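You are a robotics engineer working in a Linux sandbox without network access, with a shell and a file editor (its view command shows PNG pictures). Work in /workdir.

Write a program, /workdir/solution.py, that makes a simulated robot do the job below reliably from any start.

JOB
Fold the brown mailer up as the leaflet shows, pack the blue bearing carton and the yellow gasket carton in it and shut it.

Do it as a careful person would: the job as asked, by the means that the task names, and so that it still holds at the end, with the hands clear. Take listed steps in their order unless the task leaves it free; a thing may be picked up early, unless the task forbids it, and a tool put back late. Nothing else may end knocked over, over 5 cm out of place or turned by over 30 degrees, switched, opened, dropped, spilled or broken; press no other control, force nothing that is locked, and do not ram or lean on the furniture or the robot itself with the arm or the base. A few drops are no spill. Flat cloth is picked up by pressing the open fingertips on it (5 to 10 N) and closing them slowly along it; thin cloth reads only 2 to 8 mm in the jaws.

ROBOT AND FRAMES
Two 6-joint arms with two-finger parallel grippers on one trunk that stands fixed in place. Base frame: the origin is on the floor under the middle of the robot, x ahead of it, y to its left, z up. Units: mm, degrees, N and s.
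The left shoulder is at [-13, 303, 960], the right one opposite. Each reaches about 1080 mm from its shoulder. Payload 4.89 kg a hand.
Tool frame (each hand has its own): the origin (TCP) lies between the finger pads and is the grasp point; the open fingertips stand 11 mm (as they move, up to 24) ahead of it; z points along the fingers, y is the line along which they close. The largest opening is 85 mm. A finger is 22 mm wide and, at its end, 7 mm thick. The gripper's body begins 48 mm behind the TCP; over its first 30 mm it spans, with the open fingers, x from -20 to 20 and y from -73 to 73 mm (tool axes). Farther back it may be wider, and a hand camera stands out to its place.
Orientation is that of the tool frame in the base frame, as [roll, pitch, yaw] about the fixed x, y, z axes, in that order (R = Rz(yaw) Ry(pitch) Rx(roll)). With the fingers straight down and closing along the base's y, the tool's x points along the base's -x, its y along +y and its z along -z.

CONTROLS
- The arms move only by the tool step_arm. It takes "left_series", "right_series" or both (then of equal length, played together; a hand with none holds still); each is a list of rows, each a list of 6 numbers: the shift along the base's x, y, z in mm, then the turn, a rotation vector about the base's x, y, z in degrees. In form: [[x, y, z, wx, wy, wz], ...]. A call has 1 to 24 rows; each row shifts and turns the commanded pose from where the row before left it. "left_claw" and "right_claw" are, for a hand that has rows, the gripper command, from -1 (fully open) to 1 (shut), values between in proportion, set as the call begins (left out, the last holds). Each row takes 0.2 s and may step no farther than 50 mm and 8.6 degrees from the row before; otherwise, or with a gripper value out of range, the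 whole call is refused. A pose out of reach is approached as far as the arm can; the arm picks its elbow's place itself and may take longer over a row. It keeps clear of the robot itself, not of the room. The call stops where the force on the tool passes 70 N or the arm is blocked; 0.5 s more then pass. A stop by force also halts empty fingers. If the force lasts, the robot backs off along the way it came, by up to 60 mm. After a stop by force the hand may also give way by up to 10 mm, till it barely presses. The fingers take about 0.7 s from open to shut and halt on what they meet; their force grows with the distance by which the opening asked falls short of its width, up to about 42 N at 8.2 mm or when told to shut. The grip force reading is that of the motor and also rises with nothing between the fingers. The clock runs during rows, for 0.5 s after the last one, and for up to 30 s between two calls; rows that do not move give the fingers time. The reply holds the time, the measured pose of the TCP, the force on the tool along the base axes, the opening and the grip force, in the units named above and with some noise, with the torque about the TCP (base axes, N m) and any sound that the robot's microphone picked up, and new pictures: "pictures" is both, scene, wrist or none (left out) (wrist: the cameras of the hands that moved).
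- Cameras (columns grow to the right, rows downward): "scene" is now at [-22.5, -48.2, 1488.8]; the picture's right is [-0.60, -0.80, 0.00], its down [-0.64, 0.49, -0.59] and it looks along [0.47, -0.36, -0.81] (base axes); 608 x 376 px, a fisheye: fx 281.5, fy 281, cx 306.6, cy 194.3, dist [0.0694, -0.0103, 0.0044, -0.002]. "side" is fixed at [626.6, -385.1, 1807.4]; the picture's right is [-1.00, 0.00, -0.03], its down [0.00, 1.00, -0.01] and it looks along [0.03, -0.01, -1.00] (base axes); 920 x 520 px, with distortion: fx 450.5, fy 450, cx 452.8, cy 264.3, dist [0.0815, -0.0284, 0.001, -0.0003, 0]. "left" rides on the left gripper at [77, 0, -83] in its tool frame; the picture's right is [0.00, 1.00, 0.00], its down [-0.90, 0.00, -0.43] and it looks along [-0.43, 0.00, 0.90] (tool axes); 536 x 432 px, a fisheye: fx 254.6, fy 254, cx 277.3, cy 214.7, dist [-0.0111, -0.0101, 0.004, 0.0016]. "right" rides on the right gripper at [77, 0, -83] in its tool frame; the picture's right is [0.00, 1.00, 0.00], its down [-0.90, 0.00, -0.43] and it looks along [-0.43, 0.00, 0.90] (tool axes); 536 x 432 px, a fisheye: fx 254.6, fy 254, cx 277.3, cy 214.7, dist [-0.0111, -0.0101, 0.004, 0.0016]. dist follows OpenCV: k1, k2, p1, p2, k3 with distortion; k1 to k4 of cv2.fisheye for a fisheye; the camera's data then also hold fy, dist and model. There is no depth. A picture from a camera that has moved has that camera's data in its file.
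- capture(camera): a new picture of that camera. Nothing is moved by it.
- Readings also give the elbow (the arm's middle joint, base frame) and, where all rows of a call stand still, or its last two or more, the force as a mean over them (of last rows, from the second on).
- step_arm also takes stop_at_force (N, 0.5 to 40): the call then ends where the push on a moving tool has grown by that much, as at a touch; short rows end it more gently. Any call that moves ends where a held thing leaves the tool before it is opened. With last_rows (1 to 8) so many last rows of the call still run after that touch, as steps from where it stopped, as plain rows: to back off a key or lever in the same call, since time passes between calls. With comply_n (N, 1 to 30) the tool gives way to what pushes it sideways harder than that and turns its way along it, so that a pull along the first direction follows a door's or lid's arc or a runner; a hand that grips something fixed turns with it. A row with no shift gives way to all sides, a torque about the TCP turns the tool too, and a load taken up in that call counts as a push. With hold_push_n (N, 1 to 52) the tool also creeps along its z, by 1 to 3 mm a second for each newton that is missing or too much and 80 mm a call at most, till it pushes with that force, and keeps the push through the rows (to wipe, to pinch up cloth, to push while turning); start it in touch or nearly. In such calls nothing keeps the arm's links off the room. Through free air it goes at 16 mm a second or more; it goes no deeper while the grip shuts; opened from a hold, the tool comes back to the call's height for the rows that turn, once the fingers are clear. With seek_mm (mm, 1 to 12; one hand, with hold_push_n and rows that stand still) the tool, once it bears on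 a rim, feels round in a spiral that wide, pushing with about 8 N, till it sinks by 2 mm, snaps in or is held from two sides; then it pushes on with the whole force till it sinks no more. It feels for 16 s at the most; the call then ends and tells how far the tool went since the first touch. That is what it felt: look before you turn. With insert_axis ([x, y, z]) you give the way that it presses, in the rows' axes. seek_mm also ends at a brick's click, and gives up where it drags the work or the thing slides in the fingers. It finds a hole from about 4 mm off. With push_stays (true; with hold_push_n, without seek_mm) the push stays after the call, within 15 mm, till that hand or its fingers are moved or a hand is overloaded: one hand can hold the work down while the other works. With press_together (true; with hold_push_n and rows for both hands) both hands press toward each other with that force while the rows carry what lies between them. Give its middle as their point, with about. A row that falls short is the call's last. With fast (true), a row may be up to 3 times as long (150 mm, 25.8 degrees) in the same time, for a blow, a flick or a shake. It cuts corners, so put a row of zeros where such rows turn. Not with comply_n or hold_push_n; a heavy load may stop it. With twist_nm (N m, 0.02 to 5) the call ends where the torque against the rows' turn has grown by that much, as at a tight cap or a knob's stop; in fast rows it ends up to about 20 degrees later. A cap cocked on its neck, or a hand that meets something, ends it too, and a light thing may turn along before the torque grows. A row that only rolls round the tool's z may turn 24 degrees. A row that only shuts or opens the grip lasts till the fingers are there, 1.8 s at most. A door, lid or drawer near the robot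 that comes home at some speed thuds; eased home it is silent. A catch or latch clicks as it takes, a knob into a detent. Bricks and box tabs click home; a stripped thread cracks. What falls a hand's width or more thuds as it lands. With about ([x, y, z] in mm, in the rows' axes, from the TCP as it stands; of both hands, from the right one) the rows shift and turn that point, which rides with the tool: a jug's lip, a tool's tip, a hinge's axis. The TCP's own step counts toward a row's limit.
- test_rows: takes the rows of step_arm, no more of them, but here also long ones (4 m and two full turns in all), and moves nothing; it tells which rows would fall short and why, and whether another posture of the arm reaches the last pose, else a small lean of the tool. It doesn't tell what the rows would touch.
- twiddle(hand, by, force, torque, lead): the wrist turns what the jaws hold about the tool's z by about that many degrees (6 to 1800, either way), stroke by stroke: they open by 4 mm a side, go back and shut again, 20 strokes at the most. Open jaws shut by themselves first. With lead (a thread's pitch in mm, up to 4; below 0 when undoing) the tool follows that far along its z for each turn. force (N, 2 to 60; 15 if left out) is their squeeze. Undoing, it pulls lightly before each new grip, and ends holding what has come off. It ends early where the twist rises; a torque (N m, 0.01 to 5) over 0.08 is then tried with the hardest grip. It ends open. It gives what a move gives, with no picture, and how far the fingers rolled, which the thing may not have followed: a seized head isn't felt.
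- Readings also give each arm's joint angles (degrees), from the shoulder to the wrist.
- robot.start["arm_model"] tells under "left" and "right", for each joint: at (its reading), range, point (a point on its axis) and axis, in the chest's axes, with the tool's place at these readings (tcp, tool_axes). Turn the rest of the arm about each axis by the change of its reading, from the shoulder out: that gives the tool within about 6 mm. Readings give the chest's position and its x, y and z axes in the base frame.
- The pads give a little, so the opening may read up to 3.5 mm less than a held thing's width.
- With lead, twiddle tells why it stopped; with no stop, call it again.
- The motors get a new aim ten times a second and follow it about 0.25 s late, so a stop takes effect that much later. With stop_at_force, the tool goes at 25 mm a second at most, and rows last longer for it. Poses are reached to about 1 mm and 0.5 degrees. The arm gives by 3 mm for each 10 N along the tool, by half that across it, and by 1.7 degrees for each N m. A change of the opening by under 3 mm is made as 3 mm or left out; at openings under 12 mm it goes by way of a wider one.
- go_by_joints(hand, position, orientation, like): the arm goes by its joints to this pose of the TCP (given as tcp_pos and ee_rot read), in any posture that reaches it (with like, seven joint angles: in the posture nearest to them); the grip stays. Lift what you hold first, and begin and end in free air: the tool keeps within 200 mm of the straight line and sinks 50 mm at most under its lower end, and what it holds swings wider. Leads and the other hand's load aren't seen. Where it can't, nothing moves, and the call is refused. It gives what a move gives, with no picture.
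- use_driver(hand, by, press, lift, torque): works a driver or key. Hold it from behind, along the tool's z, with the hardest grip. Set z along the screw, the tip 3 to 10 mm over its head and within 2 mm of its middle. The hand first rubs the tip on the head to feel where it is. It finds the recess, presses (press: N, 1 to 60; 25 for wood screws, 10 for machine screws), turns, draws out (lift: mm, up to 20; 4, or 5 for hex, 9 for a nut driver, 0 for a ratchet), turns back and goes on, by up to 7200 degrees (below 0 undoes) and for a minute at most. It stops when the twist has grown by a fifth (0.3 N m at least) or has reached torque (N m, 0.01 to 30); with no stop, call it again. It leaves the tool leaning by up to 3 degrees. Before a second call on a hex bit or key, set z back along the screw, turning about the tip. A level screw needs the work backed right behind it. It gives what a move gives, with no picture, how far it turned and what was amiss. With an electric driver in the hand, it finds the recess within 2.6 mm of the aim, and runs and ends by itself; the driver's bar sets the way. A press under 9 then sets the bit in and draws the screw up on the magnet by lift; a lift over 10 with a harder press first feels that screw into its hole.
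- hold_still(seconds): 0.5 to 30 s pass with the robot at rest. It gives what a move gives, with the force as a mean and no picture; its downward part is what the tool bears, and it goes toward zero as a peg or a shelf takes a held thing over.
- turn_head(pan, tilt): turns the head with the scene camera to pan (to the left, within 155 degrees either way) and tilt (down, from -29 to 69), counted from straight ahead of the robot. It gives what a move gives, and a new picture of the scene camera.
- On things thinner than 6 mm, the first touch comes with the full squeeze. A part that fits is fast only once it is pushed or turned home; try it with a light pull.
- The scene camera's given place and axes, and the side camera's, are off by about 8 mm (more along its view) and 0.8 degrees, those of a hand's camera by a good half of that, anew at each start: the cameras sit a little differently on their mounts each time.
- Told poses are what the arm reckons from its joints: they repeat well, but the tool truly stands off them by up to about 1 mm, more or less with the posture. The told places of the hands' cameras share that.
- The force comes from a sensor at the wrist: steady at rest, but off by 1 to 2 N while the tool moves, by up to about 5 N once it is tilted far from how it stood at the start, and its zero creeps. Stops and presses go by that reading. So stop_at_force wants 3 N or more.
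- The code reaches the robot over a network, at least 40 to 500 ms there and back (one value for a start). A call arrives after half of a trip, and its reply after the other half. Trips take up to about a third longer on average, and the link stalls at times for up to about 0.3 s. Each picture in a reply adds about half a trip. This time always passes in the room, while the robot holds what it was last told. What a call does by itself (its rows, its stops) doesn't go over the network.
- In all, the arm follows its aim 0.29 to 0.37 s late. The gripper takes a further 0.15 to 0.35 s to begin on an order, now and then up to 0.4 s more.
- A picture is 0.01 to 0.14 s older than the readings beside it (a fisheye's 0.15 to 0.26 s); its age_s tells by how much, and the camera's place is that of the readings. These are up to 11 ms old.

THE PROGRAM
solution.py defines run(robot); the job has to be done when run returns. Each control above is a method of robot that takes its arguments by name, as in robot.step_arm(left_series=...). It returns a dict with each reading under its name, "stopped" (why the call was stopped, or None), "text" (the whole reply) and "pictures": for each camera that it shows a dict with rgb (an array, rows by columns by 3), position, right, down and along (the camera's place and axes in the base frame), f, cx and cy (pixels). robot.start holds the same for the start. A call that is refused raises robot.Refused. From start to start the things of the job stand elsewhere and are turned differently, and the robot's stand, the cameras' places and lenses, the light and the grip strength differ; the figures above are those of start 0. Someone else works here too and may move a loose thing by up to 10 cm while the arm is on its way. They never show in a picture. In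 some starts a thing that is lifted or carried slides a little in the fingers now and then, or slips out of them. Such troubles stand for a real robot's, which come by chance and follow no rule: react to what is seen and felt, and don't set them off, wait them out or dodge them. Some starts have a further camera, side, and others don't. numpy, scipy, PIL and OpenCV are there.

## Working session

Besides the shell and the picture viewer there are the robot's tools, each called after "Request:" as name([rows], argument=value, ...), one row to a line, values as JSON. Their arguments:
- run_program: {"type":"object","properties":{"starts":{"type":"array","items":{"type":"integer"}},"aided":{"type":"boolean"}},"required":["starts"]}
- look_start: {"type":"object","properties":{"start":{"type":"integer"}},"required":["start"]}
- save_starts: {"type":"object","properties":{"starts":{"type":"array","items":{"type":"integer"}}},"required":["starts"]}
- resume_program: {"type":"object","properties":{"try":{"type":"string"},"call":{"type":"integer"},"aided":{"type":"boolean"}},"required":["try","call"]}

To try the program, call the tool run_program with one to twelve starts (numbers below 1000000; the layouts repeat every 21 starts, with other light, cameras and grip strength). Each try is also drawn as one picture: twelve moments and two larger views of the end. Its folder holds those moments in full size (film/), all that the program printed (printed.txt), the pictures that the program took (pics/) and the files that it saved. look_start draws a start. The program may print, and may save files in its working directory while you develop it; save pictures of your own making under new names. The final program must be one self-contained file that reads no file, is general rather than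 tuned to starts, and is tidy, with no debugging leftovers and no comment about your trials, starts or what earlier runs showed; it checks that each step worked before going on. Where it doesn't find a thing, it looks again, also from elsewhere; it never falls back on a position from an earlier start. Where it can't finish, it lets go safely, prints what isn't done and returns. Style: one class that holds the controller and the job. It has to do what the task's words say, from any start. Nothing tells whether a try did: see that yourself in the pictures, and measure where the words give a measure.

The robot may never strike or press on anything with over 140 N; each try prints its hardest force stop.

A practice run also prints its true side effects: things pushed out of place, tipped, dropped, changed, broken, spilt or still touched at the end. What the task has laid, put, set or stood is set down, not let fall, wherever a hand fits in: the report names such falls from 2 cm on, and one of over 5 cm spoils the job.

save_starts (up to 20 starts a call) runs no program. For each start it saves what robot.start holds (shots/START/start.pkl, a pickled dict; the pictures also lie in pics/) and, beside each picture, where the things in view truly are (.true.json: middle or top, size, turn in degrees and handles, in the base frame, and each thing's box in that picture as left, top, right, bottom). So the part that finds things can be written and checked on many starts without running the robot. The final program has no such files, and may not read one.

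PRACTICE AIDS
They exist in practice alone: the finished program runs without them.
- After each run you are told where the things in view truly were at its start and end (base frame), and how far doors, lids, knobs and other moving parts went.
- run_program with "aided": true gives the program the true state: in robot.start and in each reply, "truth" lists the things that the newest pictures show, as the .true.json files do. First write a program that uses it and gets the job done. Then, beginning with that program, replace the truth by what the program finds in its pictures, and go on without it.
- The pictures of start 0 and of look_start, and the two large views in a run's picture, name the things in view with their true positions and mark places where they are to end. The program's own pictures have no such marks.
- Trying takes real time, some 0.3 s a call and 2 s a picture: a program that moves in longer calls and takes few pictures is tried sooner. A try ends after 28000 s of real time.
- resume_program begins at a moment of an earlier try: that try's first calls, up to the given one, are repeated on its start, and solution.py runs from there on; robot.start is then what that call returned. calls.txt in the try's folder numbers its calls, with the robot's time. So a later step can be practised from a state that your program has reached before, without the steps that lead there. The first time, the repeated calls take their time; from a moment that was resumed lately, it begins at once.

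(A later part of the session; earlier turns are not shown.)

Request:
run_program(starts=[1000,1001,1002,1003,1004,1005,1006,1007,1008,1009,1010,1011])

```text
start 1000: the program ran to its end; ended at 787 s after 338 calls; force stops 0; side effects: none; picture: runs/066_start1000/film.png
truly, at the start (base frame, mm): brown mailer middle [813.0, -320.0, 741.0], turned -3.0 degrees; blue bearing carton middle [961.0, 36.0, 749.0], turned 179.0 degrees; brown mailer inside top [813.0, -316.0, 743.0], turned -3.0 degrees; yellow gasket carton middle [698.0, -520.0, 750.0], turned -169.0 degrees; brown mailer left inner wall middle [619.0, -311.0, 741.0], turned to 0.0 degrees (shut 90.0, open 0.0); brown mailer left front ear middle [694.0, -401.0, 741.0], turned to -0.0 degrees (shut 90.0, open 0.0); brown mailer left wall top middle [653.0, -312.0, 741.0], turned to -0.0 degrees (shut 90.0, open 0.0); brown mailer left outer wall middle [688.0, -314.0, 741.0], turned to -0.0 degrees (shut 90.0, open 0.0); brown mailer left back ear middle [703.0, -228.0, 741.0], turned to 0.0 degrees (shut 90.0, open 0.0); brown mailer front wall middle [809.0, -408.0, 741.0], turned to 0.0 degrees (shut 90.0, open 0.0)
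truly, at the end (base frame, mm): brown mailer middle [684.0, -126.0, 741.0], turned -89.0 degrees; blue bearing carton middle [684.0, -167.0, 752.0], turned -179.0 degrees; brown mailer inside top [688.0, -126.0, 743.0], turned -89.0 degrees; yellow gasket carton middle [685.0, -106.0, 753.0], turned -178.0 degrees; brown mailer right wall top middle [686.0, -217.0, 805.0], turned to 87.2 degrees (shut 90.0, open 0.0); brown mailer right front ear middle [654.0, -217.0, 772.0], turned to 89.5 degrees (shut 90.0, open 0.0); brown mailer right outer wall middle [686.0, -220.0, 773.0], turned to 89.6 degrees (shut 90.0, open 0.0); brown mailer right inner wall middle [686.0, -213.0, 774.0], turned to 92.1 degrees (shut 90.0, open 0.0); brown mailer right lid wing middle [687.0, -208.0, 779.0], turned to 90.6 degrees (shut 90.0, open 0.0)
truly, parts that move: brown mailer left inner wall turns from 90 (shut) to 0 (open) degrees: 0 at the start, 0 to 111.3 on the way, 93 at the end; brown mailer left front ear turns from 90 (shut) to 0 (open) degrees: -0 at the start, -0 to 171.1 on the way, 89.5 at the end; brown mailer left wall top turns from 90 (shut) to 0 (open) degrees: -0 at the start, -0 to 99 on the way, 86.3 at the end; brown mailer left outer wall turns from 90 (shut) to 0 (open) degrees: -0 at the start, -0 to 90.5 on the way, 89.6 at the end; brown mailer left back ear turns from 90 (shut) to 0 (open) degrees: 0 at the start, -77.4 to 160.4 on the way, 89.5 at the end; brown mailer front wall turns from 90 (shut) to 0 (open) degrees: 0 at the start, 0 to 99.4 on the way, 89.4 at the end; brown mailer tuck flap turns from 90 (shut) to 0 (open) degrees: -0 at the start, -3.7 to 114.8 on the way, 88.1 at the end; brown mailer left lid wing turns from 90 (shut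) to 0 (open) degrees: 0 at the start, 0 to 172 on the way, 90.3 at the end
The mailer is folded, packed and shut.

start 1001: the program ran to its end; ended at 774 s after 359 calls; force stops 0; side effects: none; picture: runs/066_start1001/film.png
truly, at the start (base frame, mm): brown mailer middle [850.0, -243.0, 741.0], turned 47.0 degrees; blue bearing carton middle [813.0, 21.0, 749.0], turned -4.0 degrees; brown mailer inside top [848.0, -241.0, 743.0], turned 47.0 degrees; yellow gasket carton middle [999.0, -427.0, 750.0], turned 124.0 degrees; brown mailer left inner wall middle [718.0, -385.0, 741.0], turned to 0.0 degrees (shut 90.0, open 0.0); brown mailer left wall top middle [741.0, -360.0, 741.0], turned to 0.0 degrees (shut 90.0, open 0.0); brown mailer left back ear middle [709.0, -268.0, 741.0], turned to 0.0 degrees (shut 90.0, open 0.0); brown mailer tuck flap middle [663.0, -68.0, 741.0], turned to -0.0 degrees (shut 90.0, open 0.0); brown mailer left lid wing middle [651.0, -201.0, 741.0], turned to 0.0 degrees (shut 90.0, open 0.0); brown mailer left outer wall middle [765.0, -335.0, 741.0], turned to -0.0 degrees (shut 90.0, open 0.0); brown mailer right lid wing middle [795.0, -47.0, 741.0], turned to 0.0 degrees (shut 90.0, open 0.0); brown mailer lid middle [723.0, -124.0, 741.0], turned to -0.0 degrees (shut 90.0, open 0.0); brown mailer left front ear middle [835.0, -387.0, 741.0], turned to -0.0 degrees (shut 90.0, open 0.0); brown mailer back wall middle [786.0, -183.0, 741.0], turned to -0.0 degrees (shut 90.0, open 0.0)
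truly, at the end (base frame, mm): brown mailer middle [783.0, -131.0, 741.0], turned -89.0 degrees; blue bearing carton middle [776.0, -176.0, 752.0], turned 0.0 degrees; brown mailer inside top [787.0, -131.0, 743.0], turned -89.0 degrees; yellow gasket carton middle [780.0, -108.0, 753.0], turned -179.0 degrees; brown mailer right wall top middle [784.0, -221.0, 805.0], turned to 87.8 degrees (shut 90.0, open 0.0); brown mailer right front ear middle [752.0, -221.0, 772.0], turned to 89.5 degrees (shut 90.0, open 0.0); brown mailer right outer wall middle [784.0, -224.0, 773.0], turned to 89.6 degrees (shut 90.0, open 0.0); brown mailer right inner wall middle [784.0, -217.0, 774.0], turned to 91.5 degrees (shut 90.0, open 0.0); brown mailer right lid wing middle [785.0, -213.0, 779.0], turned to 89.1 degrees (shut 90.0, open 0.0); brown mailer right back ear middle [815.0, -220.0, 771.0], turned to 89.5 degrees (shut 90.0, open 0.0)
truly, parts that move: brown mailer left inner wall turns from 90 (shut) to 0 (open) degrees: 0 at the start, 0 to 106.7 on the way, 92.3 at the end; brown mailer left wall top turns from 90 (shut) to 0 (open) degrees: 0 at the start, 0 to 99 on the way, 87 at the end; brown mailer left back ear turns from 90 (shut) to 0 (open) degrees: 0 at the start, -75.8 to 160.2 on the way, 89.5 at the end; brown mailer tuck flap turns from 90 (shut) to 0 (open) degrees: -0 at the start, -3.6 to 113.4 on the way, 88.1 at the end; brown mailer left lid wing turns from 90 (shut) to 0 (open) degrees: 0 at the start, 0 to 172 on the way, 89.1 at the end; brown mailer left outer wall turns from 90 (shut) to 0 (open) degrees: -0 at the start, -0 to 90.5 on the way, 89.6 at the end; brown mailer right lid wing turns from 90 (shut) to 0 (open) degrees: 0 at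 the start, 0 to 164.8 on the way, 89.1 at the end; brown mailer lid turns from 90 (shut) to 0 (open) degrees: -0 at the start, -22.8 to 91.5 on the way, 91.4 at the end
The mailer is folded, packed and shut.

start 1002: the program ran to its end; ended at 726 s after 326 calls; force stops 0; side effects: none; picture: runs/066_start1002/film.png
truly, at the start (base frame, mm): brown mailer middle [830.0, -303.0, 741.0], turned -20.0 degrees; blue bearing carton middle [796.0, 122.0, 749.0], turned -137.0 degrees; brown mailer inside top [831.0, -300.0, 743.0], turned -20.0 degrees; yellow gasket carton middle [770.0, -663.0, 750.0], turned -112.0 degrees; brown mailer left front ear middle [692.0, -345.0, 741.0], turned to -0.0 degrees (shut 90.0, open 0.0); brown mailer left lid wing middle [792.0, -103.0, 741.0], turned to 0.0 degrees (shut 90.0, open 0.0); brown mailer left inner wall middle [648.0, -236.0, 741.0], turned to 0.0 degrees (shut 90.0, open 0.0); brown mailer left back ear middle [752.0, -182.0, 741.0], turned to 0.0 degrees (shut 90.0, open 0.0); brown mailer front wall middle [800.0, -386.0, 741.0], turned to 0.0 degrees (shut 90.0, open 0.0); brown mailer left wall top middle [680.0, -248.0, 741.0], turned to 0.0 degrees (shut 90.0, open 0.0)
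truly, at the end (base frame, mm): brown mailer middle [682.0, -131.0, 741.0], turned -89.0 degrees; blue bearing carton middle [677.0, -172.0, 752.0], turned -89.0 degrees; brown mailer inside top [686.0, -131.0, 743.0], turned -89.0 degrees; yellow gasket carton middle [677.0, -110.0, 753.0], turned -179.0 degrees; brown mailer right wall top middle [683.0, -221.0, 805.0], turned to 88.5 degrees (shut 90.0, open 0.0); brown mailer right front ear middle [651.0, -222.0, 772.0], turned to 89.5 degrees (shut 90.0, open 0.0); brown mailer right outer wall middle [683.0, -225.0, 773.0], turned to 89.6 degrees (shut 90.0, open 0.0); brown mailer right inner wall middle [683.0, -218.0, 774.0], turned to 90.8 degrees (shut 90.0, open 0.0); brown mailer right lid wing middle [684.0, -213.0, 779.0], turned to 89.1 degrees (shut 90.0, open 0.0); brown mailer right back ear middle [714.0, -221.0, 771.0], turned to 89.5 degrees (shut 90.0, open 0.0)
truly, parts that move: brown mailer left front ear turns from 90 (shut) to 0 (open) degrees: -0 at the start, -0 to 171.4 on the way, 89.5 at the end; brown mailer left lid wing turns from 90 (shut) to 0 (open) degrees: 0 at the start, 0 to 172 on the way, 90 at the end; brown mailer left inner wall turns from 90 (shut) to 0 (open) degrees: 0 at the start, -0.1 to 107.8 on the way, 92.4 at the end; brown mailer left back ear turns from 90 (shut) to 0 (open) degrees: 0 at the start, -76.2 to 160.6 on the way, 89.5 at the end; brown mailer front wall turns from 90 (shut) to 0 (open) degrees: 0 at the start, 0 to 99.3 on the way, 89.3 at the end; brown mailer left wall top turns from 90 (shut) to 0 (open) degrees: 0 at the start, 0 to 99.1 on the way, 86.9 at the end; brown mailer tuck flap turns from 90 (shut) to 0 (open) degrees: -0 at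 the start, -3.5 to 115.8 on the way, 88.3 at the end; brown mailer lid turns from 90 (shut) to 0 (open) degrees: -0 at the start, -22.9 to 91.3 on the way, 91.3 at the end
The mailer is folded, packed and shut.

start 1003: the program ran to its end; ended at 710 s after 335 calls; force stops 0; side effects: none; picture: runs/066_start1003/film.png
truly, at the start (base frame, mm): brown mailer middle [807.0, -353.0, 741.0], turned -107.0 degrees; blue bearing carton middle [777.0, 7.0, 749.0], turned 70.0 degrees; brown mailer inside top [811.0, -354.0, 743.0], turned -107.0 degrees; yellow gasket carton middle [915.0, -623.0, 750.0], turned 18.0 degrees; brown mailer right front ear middle [691.0, -438.0, 741.0], turned to -0.0 degrees (shut 90.0, open 0.0); brown mailer right inner wall middle [750.0, -539.0, 741.0], turned to 0.0 degrees (shut 90.0, open 0.0); brown mailer right wall top middle [760.0, -506.0, 741.0], turned to 0.0 degrees (shut 90.0, open 0.0); brown mailer right outer wall middle [771.0, -473.0, 741.0], turned to -0.0 degrees (shut 90.0, open 0.0); brown mailer left front ear middle [758.0, -218.0, 741.0], turned to -0.0 degrees (shut 90.0, open 0.0); brown mailer front wall middle [723.0, -327.0, 741.0], turned to 0.0 degrees (shut 90.0, open 0.0); brown mailer left inner wall middle [863.0, -167.0, 741.0], turned to 0.0 degrees (shut 90.0, open 0.0); brown mailer left wall top middle [853.0, -200.0, 741.0], turned to 0.0 degrees (shut 90.0, open 0.0); brown mailer right back ear middle [856.0, -488.0, 741.0], turned to 0.0 degrees (shut 90.0, open 0.0); brown mailer left outer wall middle [843.0, -233.0, 741.0], turned to -0.0 degrees (shut 90.0, open 0.0)
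truly, at the end (base frame, mm): brown mailer middle [732.0, -127.0, 741.0], turned -89.0 degrees; blue bearing carton middle [730.0, -170.0, 752.0], turned 89.0 degrees; brown mailer inside top [736.0, -127.0, 743.0], turned -89.0 degrees; yellow gasket carton middle [732.0, -103.0, 753.0], turned 0.0 degrees; brown mailer right wall top middle [734.0, -217.0, 805.0], turned to 87.3 degrees (shut 90.0, open 0.0); brown mailer right front ear middle [702.0, -218.0, 772.0], turned to 89.5 degrees (shut 90.0, open 0.0); brown mailer right outer wall middle [734.0, -221.0, 773.0], turned to 89.6 degrees (shut 90.0, open 0.0); brown mailer right inner wall middle [734.0, -213.0, 774.0], turned to 92.1 degrees (shut 90.0, open 0.0); brown mailer right lid wing middle [735.0, -208.0, 779.0], turned to 92.0 degrees (shut 90.0, open 0.0); brown mailer right back ear middle [765.0, -217.0, 771.0], turned to 89.5 degrees (shut 90.0, open 0.0)
truly, parts that move: brown mailer right front ear turns from 90 (shut) to 0 (open) degrees: -0 at the start, -0 to 172 on the way, 89.5 at the end; brown mailer right inner wall turns from 90 (shut) to 0 (open) degrees: 0 at the start, 0 to 110.9 on the way, 92.1 at the end; brown mailer right wall top turns from 90 (shut) to 0 (open) degrees: 0 at the start, 0 to 98.6 on the way, 87.3 at the end; brown mailer right outer wall turns from 90 (shut) to 0 (open) degrees: -0 at the start, -0 to 90.5 on the way, 89.6 at the end; brown mailer left front ear turns from 90 (shut) to 0 (open) degrees: -0 at the start, -0 to 169.8 on the way, 89.5 at the end; brown mailer front wall turns from 90 (shut) to 0 (open) degrees: 0 at the start, 0 to 99.6 on the way, 89.3 at the end; brown mailer left inner wall turns from 90 (shut) to 0 (open) degrees: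 0 at the start, 0 to 110.8 on the way, 92.7 at the end; brown mailer left wall top turns from 90 (shut) to 0 (open) degrees: 0 at the start, 0 to 99 on the way, 86.6 at the end
The mailer is folded, packed and shut.

start 1004: the program ran to its end; ended at 728 s after 326 calls; force stops 0; side effects: none; picture: runs/066_start1004/film.png
truly, at the start (base frame, mm): brown mailer middle [734.0, -297.0, 741.0], turned -107.0 degrees; blue bearing carton middle [871.0, 95.0, 749.0], turned -140.0 degrees; brown mailer inside top [738.0, -298.0, 743.0], turned -107.0 degrees; yellow gasket carton middle [705.0, -637.0, 750.0], turned -29.0 degrees; brown mailer right inner wall middle [676.0, -482.0, 741.0], turned to 0.0 degrees (shut 90.0, open 0.0); brown mailer right wall top middle [687.0, -449.0, 741.0], turned to 0.0 degrees (shut 90.0, open 0.0); brown mailer right front ear middle [617.0, -380.0, 741.0], turned to -0.0 degrees (shut 90.0, open 0.0); brown mailer right outer wall middle [697.0, -416.0, 741.0], turned to -0.0 degrees (shut 90.0, open 0.0); brown mailer left front ear middle [686.0, -161.0, 741.0], turned to -0.0 degrees (shut 90.0, open 0.0); brown mailer right back ear middle [783.0, -432.0, 741.0], turned to 0.0 degrees (shut 90.0, open 0.0); brown mailer left inner wall middle [792.0, -111.0, 741.0], turned to 0.0 degrees (shut 90.0, open 0.0); brown mailer left wall top middle [782.0, -144.0, 741.0], turned to 0.0 degrees (shut 90.0, open 0.0); brown mailer left outer wall middle [772.0, -177.0, 741.0], turned to -0.0 degrees (shut 90.0, open 0.0); brown mailer front wall middle [651.0, -270.0, 741.0], turned to 0.0 degrees (shut 90.0, open 0.0); brown mailer right lid wing middle [870.0, -449.0, 741.0], turned to 0.0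 degrees (shut 90.0, open 0.0); brown mailer back wall middle [819.0, -323.0, 741.0], turned to -0.0 degrees (shut 90.0, open 0.0)
truly, at the end (base frame, mm): brown mailer middle [644.0, -64.0, 742.0], turned -101.0 degrees; blue bearing carton middle [639.0, -109.0, 752.0], turned -99.0 degrees; brown mailer inside top [648.0, -65.0, 743.0], turned -101.0 degrees; yellow gasket carton middle [644.0, -43.0, 753.0], turned -10.0 degrees; brown mailer tuck flap middle [683.0, -72.0, 941.0], turned to -0.4 degrees (shut 90.0, open 0.0); brown mailer lid middle [694.0, -74.0, 859.0], turned to 8.4 degrees (shut 90.0, open 0.0); brown mailer right lid wing middle [669.0, -176.0, 859.0], turned to 11.5 degrees (shut 90.0, open 0.0); brown mailer right wall top middle [627.0, -153.0, 805.0], turned to 89.5 degrees (shut 90.0, open 0.0); brown mailer front wall middle [589.0, -53.0, 773.0], turned to 90.5 degrees (shut 90.0, open 0.0); brown mailer left lid wing middle [698.0, 27.0, 857.0], turned to 40.1 degrees (shut 90.0, open 0.0); brown mailer right front ear middle [597.0, -147.0, 771.0], turned to 89.5 degrees (shut 90.0, open 0.0); brown mailer left wall top middle [662.0, 24.0, 804.0], turned to 95.0 degrees (shut 90.0, open 0.0); brown mailer right inner wall middle [628.0, -149.0, 774.0], turned to 89.8 degrees (shut 90.0, open 0.0); brown mailer right outer wall middle [627.0, -156.0, 773.0], turned to 89.6 degrees (shut 90.0, open 0.0); brown mailer left front ear middle [631.0, 30.0, 771.0], turned to 89.5 degrees (shut 90.0, open 0.0); brown mailer right back ear middle [659.0, -159.0, 772.0], turned to 89.5 degrees (shut 90.0, open 0.0)
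truly, parts that move: brown mailer right inner wall turns from 90 (shut) to 0 (open) degrees: 0 at the start, 0 to 101.6 on the way, 89.8 at the end; brown mailer right wall top turns from 90 (shut) to 0 (open) degrees: 0 at the start, 0 to 98.6 on the way, 89.5 at the end; brown mailer right front ear turns from 90 (shut) to 0 (open) degrees: -0 at the start, -0 to 172 on the way, 89.5 at the end; brown mailer right outer wall turns from 90 (shut) to 0 (open) degrees: -0 at the start, -0 to 90.5 on the way, 89.6 at the end; brown mailer left front ear turns from 90 (shut) to 0 (open) degrees: -0 at the start, -0 to 170 on the way, 89.5 at the end; brown mailer right back ear turns from 90 (shut) to 0 (open) degrees: 0 at the start, -76.3 to 160.6 on the way, 89.5 at the end; brown mailer left inner wall turns from 90 (shut) to 0 (open) degrees: 0 at the start, 0 to 101.7 on the way, 84.4 at the end; brown mailer left wall top turns from 90 (shut) to 0 (open) degrees: 0 at the start, 0 to 99 on the way, 95 at the end
Stopped: the mailer is not seen in the shape that it should have. Not done: shutting the lid.

start 1005: the program ran to its end; ended at 799 s after 343 calls; force stops 0; side effects: none; picture: runs/066_start1005/film.png
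truly, at the start (base frame, mm): brown mailer middle [867.0, -259.0, 741.0], turned 52.0 degrees; blue bearing carton middle [736.0, 40.0, 749.0], turned 32.0 degrees; brown mailer inside top [864.0, -256.0, 743.0], turned 52.0 degrees; yellow gasket carton middle [696.0, -512.0, 750.0], turned -150.0 degrees; brown mailer tuck flap middle [663.0, -102.0, 741.0], turned to -0.0 degrees (shut 90.0, open 0.0); brown mailer right lid wing middle [792.0, -69.0, 741.0], turned to 0.0 degrees (shut 90.0, open 0.0); brown mailer lid middle [729.0, -152.0, 741.0], turned to -0.0 degrees (shut 90.0, open 0.0); brown mailer left lid wing middle [664.0, -235.0, 741.0], turned to 0.0 degrees (shut 90.0, open 0.0); brown mailer left back ear middle [728.0, -297.0, 741.0], turned to 0.0 degrees (shut 90.0, open 0.0); brown mailer left inner wall middle [749.0, -412.0, 741.0], turned to 0.0 degrees (shut 90.0, open 0.0); brown mailer left wall top middle [769.0, -385.0, 741.0], turned to 0.0 degrees (shut 90.0, open 0.0); brown mailer back wall middle [797.0, -205.0, 741.0], turned to -0.0 degrees (shut 90.0, open 0.0)
truly, at the end (base frame, mm): brown mailer middle [680.0, -129.0, 741.0], turned -90.0 degrees; blue bearing carton middle [675.0, -170.0, 752.0], turned 90.0 degrees; brown mailer inside top [684.0, -129.0, 743.0], turned -90.0 degrees; yellow gasket carton middle [679.0, -107.0, 753.0], turned 180.0 degrees; brown mailer right wall top middle [680.0, -219.0, 805.0], turned to 87.8 degrees (shut 90.0, open 0.0); brown mailer right front ear middle [649.0, -219.0, 772.0], turned to 89.5 degrees (shut 90.0, open 0.0); brown mailer right outer wall middle [680.0, -222.0, 773.0], turned to 89.6 degrees (shut 90.0, open 0.0); brown mailer right inner wall middle [680.0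, -215.0, 774.0], turned to 91.5 degrees (shut 90.0, open 0.0); brown mailer right lid wing middle [681.0, -210.0, 779.0], turned to 91.2 degrees (shut 90.0, open 0.0); brown mailer right back ear middle [711.0, -219.0, 771.0], turned to 89.5 degrees (shut 90.0, open 0.0)
truly, parts that move: brown mailer tuck flap turns from 90 (shut) to 0 (open) degrees: -0 at the start, -3.6 to 115.4 on the way, 88.2 at the end; brown mailer right lid wing turns from 90 (shut) to 0 (open) degrees: 0 at the start, 0 to 165.7 on the way, 91.2 at the end; brown mailer lid turns from 90 (shut) to 0 (open) degrees: -0 at the start, -22.9 to 91.4 on the way, 91.4 at the end; brown mailer left lid wing turns from 90 (shut) to 0 (open) degrees: 0 at the start, 0 to 172 on the way, 91 at the end; brown mailer left back ear turns from 90 (shut) to 0 (open) degrees: 0 at the start, -76.3 to 162.7 on the way, 89.6 at the end; brown mailer left inner wall turns from 90 (shut) to 0 (open) degrees: 0 at the start, 0 to 110 on the way, 91.4 at the end; brown mailer left wall top turns from 90 (shut) to 0 (open) degrees: 0 at the start, 0 to 99 on the way, 87.9 at the end; brown mailer back wall turns from 90 (shut) to 0 (open) degrees: -0 at the start, -0 to 161.7 on the way, 91 at the end
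The mailer is folded, packed and shut.

start 1006: the program ran to its end; ended at 801 s after 329 calls; force stops 0; side effects: none; picture: runs/066_start1006/film.png
truly, at the start (base frame, mm): brown mailer middle [776.0, -351.0, 741.0], turned -19.0 degrees; blue bearing carton middle [912.0, 99.0, 749.0], turned -10.0 degrees; brown mailer inside top [777.0, -348.0, 743.0], turned -19.0 degrees; yellow gasket carton middle [877.0, -637.0, 750.0], turned 176.0 degrees
truly, at the end (base frame, mm): brown mailer middle [684.0, -130.0, 741.0], turned -89.0 degrees; blue bearing carton middle [681.0, -170.0, 752.0], turned 1.0 degrees; brown mailer inside top [688.0, -130.0, 743.0], turned -89.0 degrees; yellow gasket carton middle [681.0, -109.0, 753.0], turned -179.0 degrees; brown mailer right wall top middle [685.0, -220.0, 805.0], turned to 86.8 degrees (shut 90.0, open 0.0); brown mailer right front ear middle [653.0, -221.0, 772.0], turned to 89.5 degrees (shut 90.0, open 0.0); brown mailer right outer wall middle [685.0, -224.0, 773.0], turned to 89.6 degrees (shut 90.0, open 0.0); brown mailer right inner wall middle [685.0, -217.0, 774.0], turned to 92.5 degrees (shut 90.0, open 0.0); brown mailer right lid wing middle [686.0, -212.0, 779.0], turned to 90.2 degrees (shut 90.0, open 0.0); brown mailer right back ear middle [716.0, -220.0, 771.0], turned to 89.5 degrees (shut 90.0, open 0.0)
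truly, parts that move: brown mailer left lid wing turns from 90 (shut) to 0 (open) degrees: 0 at the start, 0 to 172 on the way, 91.4 at the end; brown mailer tuck flap turns from 90 (shut) to 0 (open) degrees: -0 at the start, -3.5 to 116.7 on the way, 88.3 at the end; brown mailer lid turns from 90 (shut) to 0 (open) degrees: -0 at the start, -23.3 to 91.3 on the way, 91.3 at the end; brown mailer left back ear turns from 90 (shut) to 0 (open) degrees: 0 at the start, -77.2 to 161.7 on the way, 89.5 at the end; brown mailer front wall turns from 90 (shut) to 0 (open) degrees: 0 at the start, 0 to 99.3 on the way, 89.3 at the end; brown mailer right front ear turns from 90 (shut) to 0 (open) degrees: -0 at the start, -0 to 172 on the way, 89.5 at the end; brown mailer left front ear turns from 90 (shut) to 0 (open) degrees: -0 at the start, -0 to 170.2 on the way, 89.5 at the end; brown mailer right outer wall turns from 90 (shut) to 0 (open) degrees: -0 at the start, -0.1 to 90.5 on the way, 89.6 at the end
The mailer is folded, packed and shut.

start 1007: the program ran to its end; ended at 774 s after 343 calls; force stops 0; side effects: none; picture: runs/066_start1007/film.png
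truly, at the start (base frame, mm): brown mailer middle [808.0, -339.0, 741.0], turned 115.0 degrees; blue bearing carton middle [800.0, 3.0, 749.0], turned -152.0 degrees; brown mailer inside top [804.0, -341.0, 743.0], turned 115.0 degrees; yellow gasket carton middle [797.0, -605.0, 750.0], turned -40.0 degrees; brown mailer tuck flap middle [575.0, -447.0, 741.0], turned to -0.0 degrees (shut 90.0, open 0.0); brown mailer right inner wall middle [726.0, -163.0, 741.0], turned to 0.0 degrees (shut 90.0, open 0.0); brown mailer lid middle [650.0, -413.0, 741.0], turned to -0.0 degrees (shut 90.0, open 0.0); brown mailer left lid wing middle [694.0, -508.0, 741.0], turned to 0.0 degrees (shut 90.0, open 0.0); brown mailer right wall top middle [741.0, -194.0, 741.0], turned to 0.0 degrees (shut 90.0, open 0.0); brown mailer right lid wing middle [605.0, -317.0, 741.0], turned to 0.0 degrees (shut 90.0, open 0.0); brown mailer right back ear middle [681.0, -271.0, 741.0], turned to 0.0 degrees (shut 90.0, open 0.0); brown mailer right outer wall middle [755.0, -226.0, 741.0], turned to -0.0 degrees (shut 90.0, open 0.0); brown mailer back wall middle [728.0, -376.0, 741.0], turned to -0.0 degrees (shut 90.0, open 0.0); brown mailer right front ear middle [838.0, -199.0, 741.0], turned to -0.0 degrees (shut 90.0, open 0.0); brown mailer left back ear middle [778.0, -480.0, 741.0], turned to 0.0 degrees (shut 90.0, open 0.0)
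truly, at the end (base frame, mm): brown mailer middle [680.0, -133.0, 741.0], turned -89.0 degrees; blue bearing carton middle [675.0, -178.0, 752.0], turned -90.0 degrees; brown mailer inside top [684.0, -133.0, 743.0], turned -89.0 degrees; yellow gasket carton middle [676.0, -110.0, 753.0], turned 1.0 degrees; brown mailer right wall top middle [682.0, -223.0, 805.0], turned to 89.4 degrees (shut 90.0, open 0.0); brown mailer right front ear middle [650.0, -224.0, 772.0], turned to 89.5 degrees (shut 90.0, open 0.0); brown mailer right outer wall middle [682.0, -226.0, 773.0], turned to 89.6 degrees (shut 90.0, open 0.0); brown mailer right inner wall middle [682.0, -219.0, 774.0], turned to 89.9 degrees (shut 90.0, open 0.0); brown mailer right lid wing middle [683.0, -215.0, 779.0], turned to 89.2 degrees (shut 90.0, open 0.0); brown mailer right back ear middle [713.0, -222.0, 771.0], turned to 89.5 degrees (shut 90.0, open 0.0)
truly, parts that move: brown mailer tuck flap turns from 90 (shut) to 0 (open) degrees: -0 at the start, -3.5 to 116.6 on the way, 88.3 at the end; brown mailer right inner wall turns from 90 (shut) to 0 (open) degrees: 0 at the start, 0 to 106.7 on the way, 89.9 at the end; brown mailer lid turns from 90 (shut) to 0 (open) degrees: -0 at the start, -23.3 to 91.3 on the way, 91.3 at the end; brown mailer left lid wing turns from 90 (shut) to 0 (open) degrees: 0 at the start, 0 to 172 on the way, 90.6 at the end; brown mailer right wall top turns from 90 (shut) to 0 (open) degrees: 0 at the start, 0 to 98.9 on the way, 89.4 at the end; brown mailer right lid wing turns from 90 (shut) to 0 (open) degrees: 0 at the start, 0 to 166.9 on the way, 89.2 at the end; brown mailer right back ear turns from 90 (shut) to 0 (open) degrees: 0 at the start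, -77 to 162.6 on the way, 89.5 at the end; brown mailer right outer wall turns from 90 (shut) to 0 (open) degrees: -0 at the start, -0 to 90.5 on the way, 89.6 at the end
The mailer is folded, packed and shut.

start 1008: the program ran to its end; ended at 726 s after 322 calls; force stops 0; side effects: none; picture: runs/066_start1008/film.png
truly, at the start (base frame, mm): brown mailer middle [771.0, -325.0, 741.0], turned -114.0 degrees; blue bearing carton middle [706.0, -68.0, 749.0], turned -15.0 degrees; brown mailer inside top [774.0, -327.0, 743.0], turned -114.0 degrees; yellow gasket carton middle [729.0, -735.0, 750.0], turned -49.0 degrees; brown mailer left front ear middle [738.0, -185.0, 741.0], turned to -0.0 degrees (shut 90.0, open 0.0); brown mailer front wall middle [690.0, -290.0, 741.0], turned to 0.0 degrees (shut 90.0, open 0.0); brown mailer right front ear middle [645.0, -396.0, 741.0], turned to -0.0 degrees (shut 90.0, open 0.0); brown mailer right inner wall middle [692.0, -503.0, 741.0], turned to 0.0 degrees (shut 90.0, open 0.0); brown mailer right wall top middle [706.0, -472.0, 741.0], turned to 0.0 degrees (shut 90.0, open 0.0); brown mailer left wall top middle [835.0, -179.0, 741.0], turned to 0.0 degrees (shut 90.0, open 0.0); brown mailer left inner wall middle [849.0, -148.0, 741.0], turned to 0.0 degrees (shut 90.0, open 0.0); brown mailer left outer wall middle [821.0, -211.0, 741.0], turned to -0.0 degrees (shut 90.0, open 0.0); brown mailer right outer wall middle [720.0, -440.0, 741.0], turned to -0.0 degrees (shut 90.0, open 0.0); brown mailer right back ear middle [804.0, -465.0, 741.0], turned to 0.0 degrees (shut 90.0, open 0.0)
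truly, at the end (base frame, mm): brown mailer middle [685.0, -145.0, 741.0], turned -90.0 degrees; blue bearing carton middle [683.0, -190.0, 752.0], turned -1.0 degrees; brown mailer inside top [689.0, -145.0, 743.0], turned -90.0 degrees; yellow gasket carton middle [685.0, -122.0, 753.0], turned 0.0 degrees; brown mailer right wall top middle [685.0, -235.0, 805.0], turned to 88.9 degrees (shut 90.0, open 0.0); brown mailer right front ear middle [654.0, -235.0, 772.0], turned to 89.5 degrees (shut 90.0, open 0.0); brown mailer right outer wall middle [685.0, -238.0, 773.0], turned to 89.6 degrees (shut 90.0, open 0.0); brown mailer right inner wall middle [685.0, -231.0, 774.0], turned to 90.5 degrees (shut 90.0, open 0.0); brown mailer right lid wing middle [686.0, -226.0, 779.0], turned to 90.5 degrees (shut 90.0, open 0.0); brown mailer right back ear middle [716.0, -235.0, 771.0], turned to 89.5 degrees (shut 90.0, open 0.0)
truly, parts that move: brown mailer left front ear turns from 90 (shut) to 0 (open) degrees: -0 at the start, -0 to 171.1 on the way, 89.5 at the end; brown mailer front wall turns from 90 (shut) to 0 (open) degrees: 0 at the start, 0 to 99.6 on the way, 89.3 at the end; brown mailer right front ear turns from 90 (shut) to 0 (open) degrees: -0 at the start, -0 to 172 on the way, 89.5 at the end; brown mailer right inner wall turns from 90 (shut) to 0 (open) degrees: 0 at the start, 0 to 110.4 on the way, 90.5 at the end; brown mailer right wall top turns from 90 (shut) to 0 (open) degrees: 0 at the start, 0 to 98.7 on the way, 88.9 at the end; brown mailer left wall top turns from 90 (shut) to 0 (open) degrees: 0 at the start, 0 to 99.1 on the way, 86.7 at the end; brown mailer left inner wall turns from 90 (shut) to 0 (open) degrees: 0 at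 the start, 0 to 110.7 on the way, 92.6 at the end; brown mailer left outer wall turns from 90 (shut) to 0 (open) degrees: -0 at the start, -0 to 90.5 on the way, 89.6 at the end
The mailer is folded, packed and shut.

start 1009: the program ran to its end; ended at 867 s after 351 calls; force stops 0; side effects: none; picture: runs/066_start1009/film.png
truly, at the start (base frame, mm): brown mailer middle [882.0, -307.0, 741.0], turned 58.0 degrees; blue bearing carton middle [838.0, 37.0, 749.0], turned 49.0 degrees; brown mailer inside top [878.0, -305.0, 743.0], turned 58.0 degrees; yellow gasket carton middle [952.0, -576.0, 750.0], turned 9.0 degrees; brown mailer tuck flap middle [664.0, -170.0, 741.0], turned to -0.0 degrees (shut 90.0, open 0.0); brown mailer right lid wing middle [790.0, -125.0, 741.0], turned to 0.0 degrees (shut 90.0, open 0.0)
truly, at the end (base frame, mm): brown mailer middle [734.0, -130.0, 741.0], turned -89.0 degrees; blue bearing carton middle [728.0, -173.0, 752.0], turned 90.0 degrees; brown mailer inside top [738.0, -130.0, 743.0], turned -89.0 degrees; yellow gasket carton middle [730.0, -106.0, 753.0], turned 0.0 degrees; brown mailer right wall top middle [735.0, -220.0, 805.0], turned to 88.8 degrees (shut 90.0, open 0.0); brown mailer right front ear middle [703.0, -220.0, 772.0], turned to 89.5 degrees (shut 90.0, open 0.0); brown mailer right outer wall middle [735.0, -223.0, 773.0], turned to 89.6 degrees (shut 90.0, open 0.0); brown mailer right inner wall middle [735.0, -216.0, 774.0], turned to 90.6 degrees (shut 90.0, open 0.0); brown mailer right lid wing middle [735.0, -211.0, 779.0], turned to 92.6 degrees (shut 90.0, open 0.0); brown mailer right back ear middle [765.0, -219.0, 771.0], turned to 89.5 degrees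 (shut 90.0, open 0.0)
truly, parts that move: brown mailer tuck flap turns from 90 (shut) to 0 (open) degrees: -0 at the start, -3.6 to 114.4 on the way, 88.3 at the end; brown mailer right lid wing turns from 90 (shut) to 0 (open) degrees: 0 at the start, 0 to 169.4 on the way, 92.6 at the end; brown mailer lid turns from 90 (shut) to 0 (open) degrees: -0 at the start, -22.9 to 91.3 on the way, 91.3 at the end; brown mailer right back ear turns from 90 (shut) to 0 (open) degrees: 0 at the start, -76.4 to 161 on the way, 89.5 at the end; brown mailer left inner wall turns from 90 (shut) to 0 (open) degrees: 0 at the start, 0 to 105.7 on the way, 92 at the end; brown mailer left wall top turns from 90 (shut) to 0 (open) degrees: 0 at the start, 0 to 99.1 on the way, 87.4 at the end; brown mailer left outer wall turns from 90 (shut) to 0 (open) degrees: -0 at the start, -0 to 90.5 on the way, 89.6 at the end; brown mailer left back ear turns from 90 (shut) to 0 (open) degrees: 0 at the start, -76.4 to 161.5 on the way, 89.5 at the end
The mailer is folded, packed and shut.

start 1010: the program ran to its end; ended at 786 s after 339 calls; force stops 0; side effects: none; picture: runs/066_start1010/film.png
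truly, at the start (base frame, mm): brown mailer middle [855.0, -348.0, 741.0], turned 137.0 degrees; blue bearing carton middle [907.0, 42.0, 749.0], turned -173.0 degrees; brown mailer inside top [852.0, -351.0, 743.0], turned 137.0 degrees; yellow gasket carton middle [775.0, -664.0, 750.0], turned -36.0 degrees; brown mailer right lid wing middle [659.0, -403.0, 741.0], turned to 0.0 degrees (shut 90.0, open 0.0); brown mailer tuck flap middle [679.0, -535.0, 741.0], turned to -0.0 degrees (shut 90.0, open 0.0); brown mailer right back ear middle [712.0, -333.0, 741.0], turned to 0.0 degrees (shut 90.0, open 0.0); brown mailer lid middle [735.0, -475.0, 741.0], turned to -0.0 degrees (shut 90.0, open 0.0)
truly, at the end (base frame, mm): brown mailer middle [732.0, -129.0, 741.0], turned -90.0 degrees; blue bearing carton middle [729.0, -168.0, 752.0], turned -179.0 degrees; brown mailer inside top [736.0, -129.0, 743.0], turned -90.0 degrees; yellow gasket carton middle [730.0, -106.0, 753.0], turned 0.0 degrees; brown mailer right wall top middle [733.0, -219.0, 805.0], turned to 87.9 degrees (shut 90.0, open 0.0); brown mailer right front ear middle [701.0, -219.0, 772.0], turned to 89.5 degrees (shut 90.0, open 0.0); brown mailer right outer wall middle [733.0, -223.0, 773.0], turned to 89.6 degrees (shut 90.0, open 0.0); brown mailer right inner wall middle [733.0, -216.0, 774.0], turned to 91.5 degrees (shut 90.0, open 0.0); brown mailer right lid wing middle [734.0, -210.0, 779.0], turned to 91.8 degrees (shut 90.0, open 0.0); brown mailer right back ear middle [764.0, -219.0, 771.0], turned to 89.5 degrees (shut 90.0, open 0.0)
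truly, parts that move: brown mailer right lid wing turns from 90 (shut) to 0 (open) degrees: 0 at the start, 0 to 165.6 on the way, 91.8 at the end; brown mailer tuck flap turns from 90 (shut) to 0 (open) degrees: -0 at the start, -3.7 to 115.7 on the way, 88.3 at the end; brown mailer right back ear turns from 90 (shut) to 0 (open) degrees: 0 at the start, -77.5 to 160.4 on the way, 89.5 at the end; brown mailer lid turns from 90 (shut) to 0 (open) degrees: -0 at the start, -22.8 to 91.2 on the way, 91.2 at the end; brown mailer right inner wall turns from 90 (shut) to 0 (open) degrees: 0 at the start, 0 to 109.7 on the way, 91.5 at the end; brown mailer right front ear turns from 90 (shut) to 0 (open) degrees: -0 at the start, -0 to 170 on the way, 89.5 at the end; brown mailer left lid wing turns from 90 (shut) to 0 (open) degrees: 0 at the start, 0 to 172 on the way, 92.2 at the end; brown mailer back wall turns from 90 (shut) to 0 (open) degrees: -0 at the start, -0.2 to 162 on the way, 91.2 at the end
The mailer is folded, packed and shut.

start 1011: the program ran to its end; ended at 841 s after 373 calls; force stops 0; side effects: none; picture: runs/066_start1011/film.png
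truly, at the start (base frame, mm): brown mailer middle [843.0, -370.0, 741.0], turned 37.0 degrees; blue bearing carton middle [688.0, -74.0, 749.0], turned -94.0 degrees; brown mailer inside top [841.0, -367.0, 743.0], turned 37.0 degrees; yellow gasket carton middle [966.0, -582.0, 750.0], turned -20.0 degrees; brown mailer tuck flap middle [688.0, -165.0, 741.0], turned to -0.0 degrees (shut 90.0, open 0.0); brown mailer right lid wing middle [822.0, -167.0, 741.0], turned to 0.0 degrees (shut 90.0, open 0.0); brown mailer lid middle [738.0, -231.0, 741.0], turned to -0.0 degrees (shut 90.0, open 0.0); brown mailer left inner wall middle [688.0, -487.0, 741.0], turned to 0.0 degrees (shut 90.0, open 0.0); brown mailer left wall top middle [715.0, -467.0, 741.0], turned to 0.0 degrees (shut 90.0, open 0.0); brown mailer left lid wing middle [654.0, -294.0, 741.0], turned to 0.0 degrees (shut 90.0, open 0.0); brown mailer left back ear middle [699.0, -370.0, 741.0], turned to 0.0 degrees (shut 90.0, open 0.0); brown mailer left outer wall middle [743.0, -446.0, 741.0], turned to -0.0 degrees (shut 90.0, open 0.0); brown mailer right back ear middle [883.0, -232.0, 741.0], turned to 0.0 degrees (shut 90.0, open 0.0); brown mailer back wall middle [790.0, -300.0, 741.0], turned to -0.0 degrees (shut 90.0, open 0.0)
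truly, at the end (base frame, mm): brown mailer middle [682.0, -130.0, 741.0], turned -90.0 degrees; blue bearing carton middle [680.0, -176.0, 752.0], turned -92.0 degrees; brown mailer inside top [686.0, -130.0, 743.0], turned -90.0 degrees; yellow gasket carton middle [682.0, -108.0, 753.0], turned 0.0 degrees; brown mailer right wall top middle [681.0, -221.0, 805.0], turned to 87.3 degrees (shut 90.0, open 0.0); brown mailer right front ear middle [650.0, -220.0, 772.0], turned to 89.5 degrees (shut 90.0, open 0.0); brown mailer right outer wall middle [681.0, -224.0, 773.0], turned to 89.6 degrees (shut 90.0, open 0.0); brown mailer right inner wall middle [681.0, -217.0, 774.0], turned to 92.0 degrees (shut 90.0, open 0.0); brown mailer right lid wing middle [683.0, -212.0, 779.0], turned to 90.2 degrees (shut 90.0, open 0.0); brown mailer right back ear middle [712.0, -221.0, 771.0], turned to 89.5 degrees (shut 90.0, open 0.0)
truly, parts that move: brown mailer tuck flap turns from 90 (shut) to 0 (open) degrees: -0 at the start, -3.7 to 117.2 on the way, 88.2 at the end; brown mailer right lid wing turns from 90 (shut) to 0 (open) degrees: 0 at the start, 0 to 167.7 on the way, 90.2 at the end; brown mailer lid turns from 90 (shut) to 0 (open) degrees: -0 at the start, -23.2 to 91.3 on the way, 91.3 at the end; brown mailer left inner wall turns from 90 (shut) to 0 (open) degrees: 0 at the start, 0 to 112.2 on the way, 93.3 at the end; brown mailer left wall top turns from 90 (shut) to 0 (open) degrees: 0 at the start, 0 to 99 on the way, 86 at the end; brown mailer left lid wing turns from 90 (shut) to 0 (open) degrees: 0 at the start, 0 to 172 on the way, 91.7 at the end; brown mailer left back ear turns from 90 (shut) to 0 (open) degrees: 0 at the start, -76.8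 to 164.7 on the way, 89.6 at the end; brown mailer left outer wall turns from 90 (shut) to 0 (open) degrees: -0 at the start, -0 to 90.5 on the way, 89.6 at the end
The mailer is folded, packed and shut.
```

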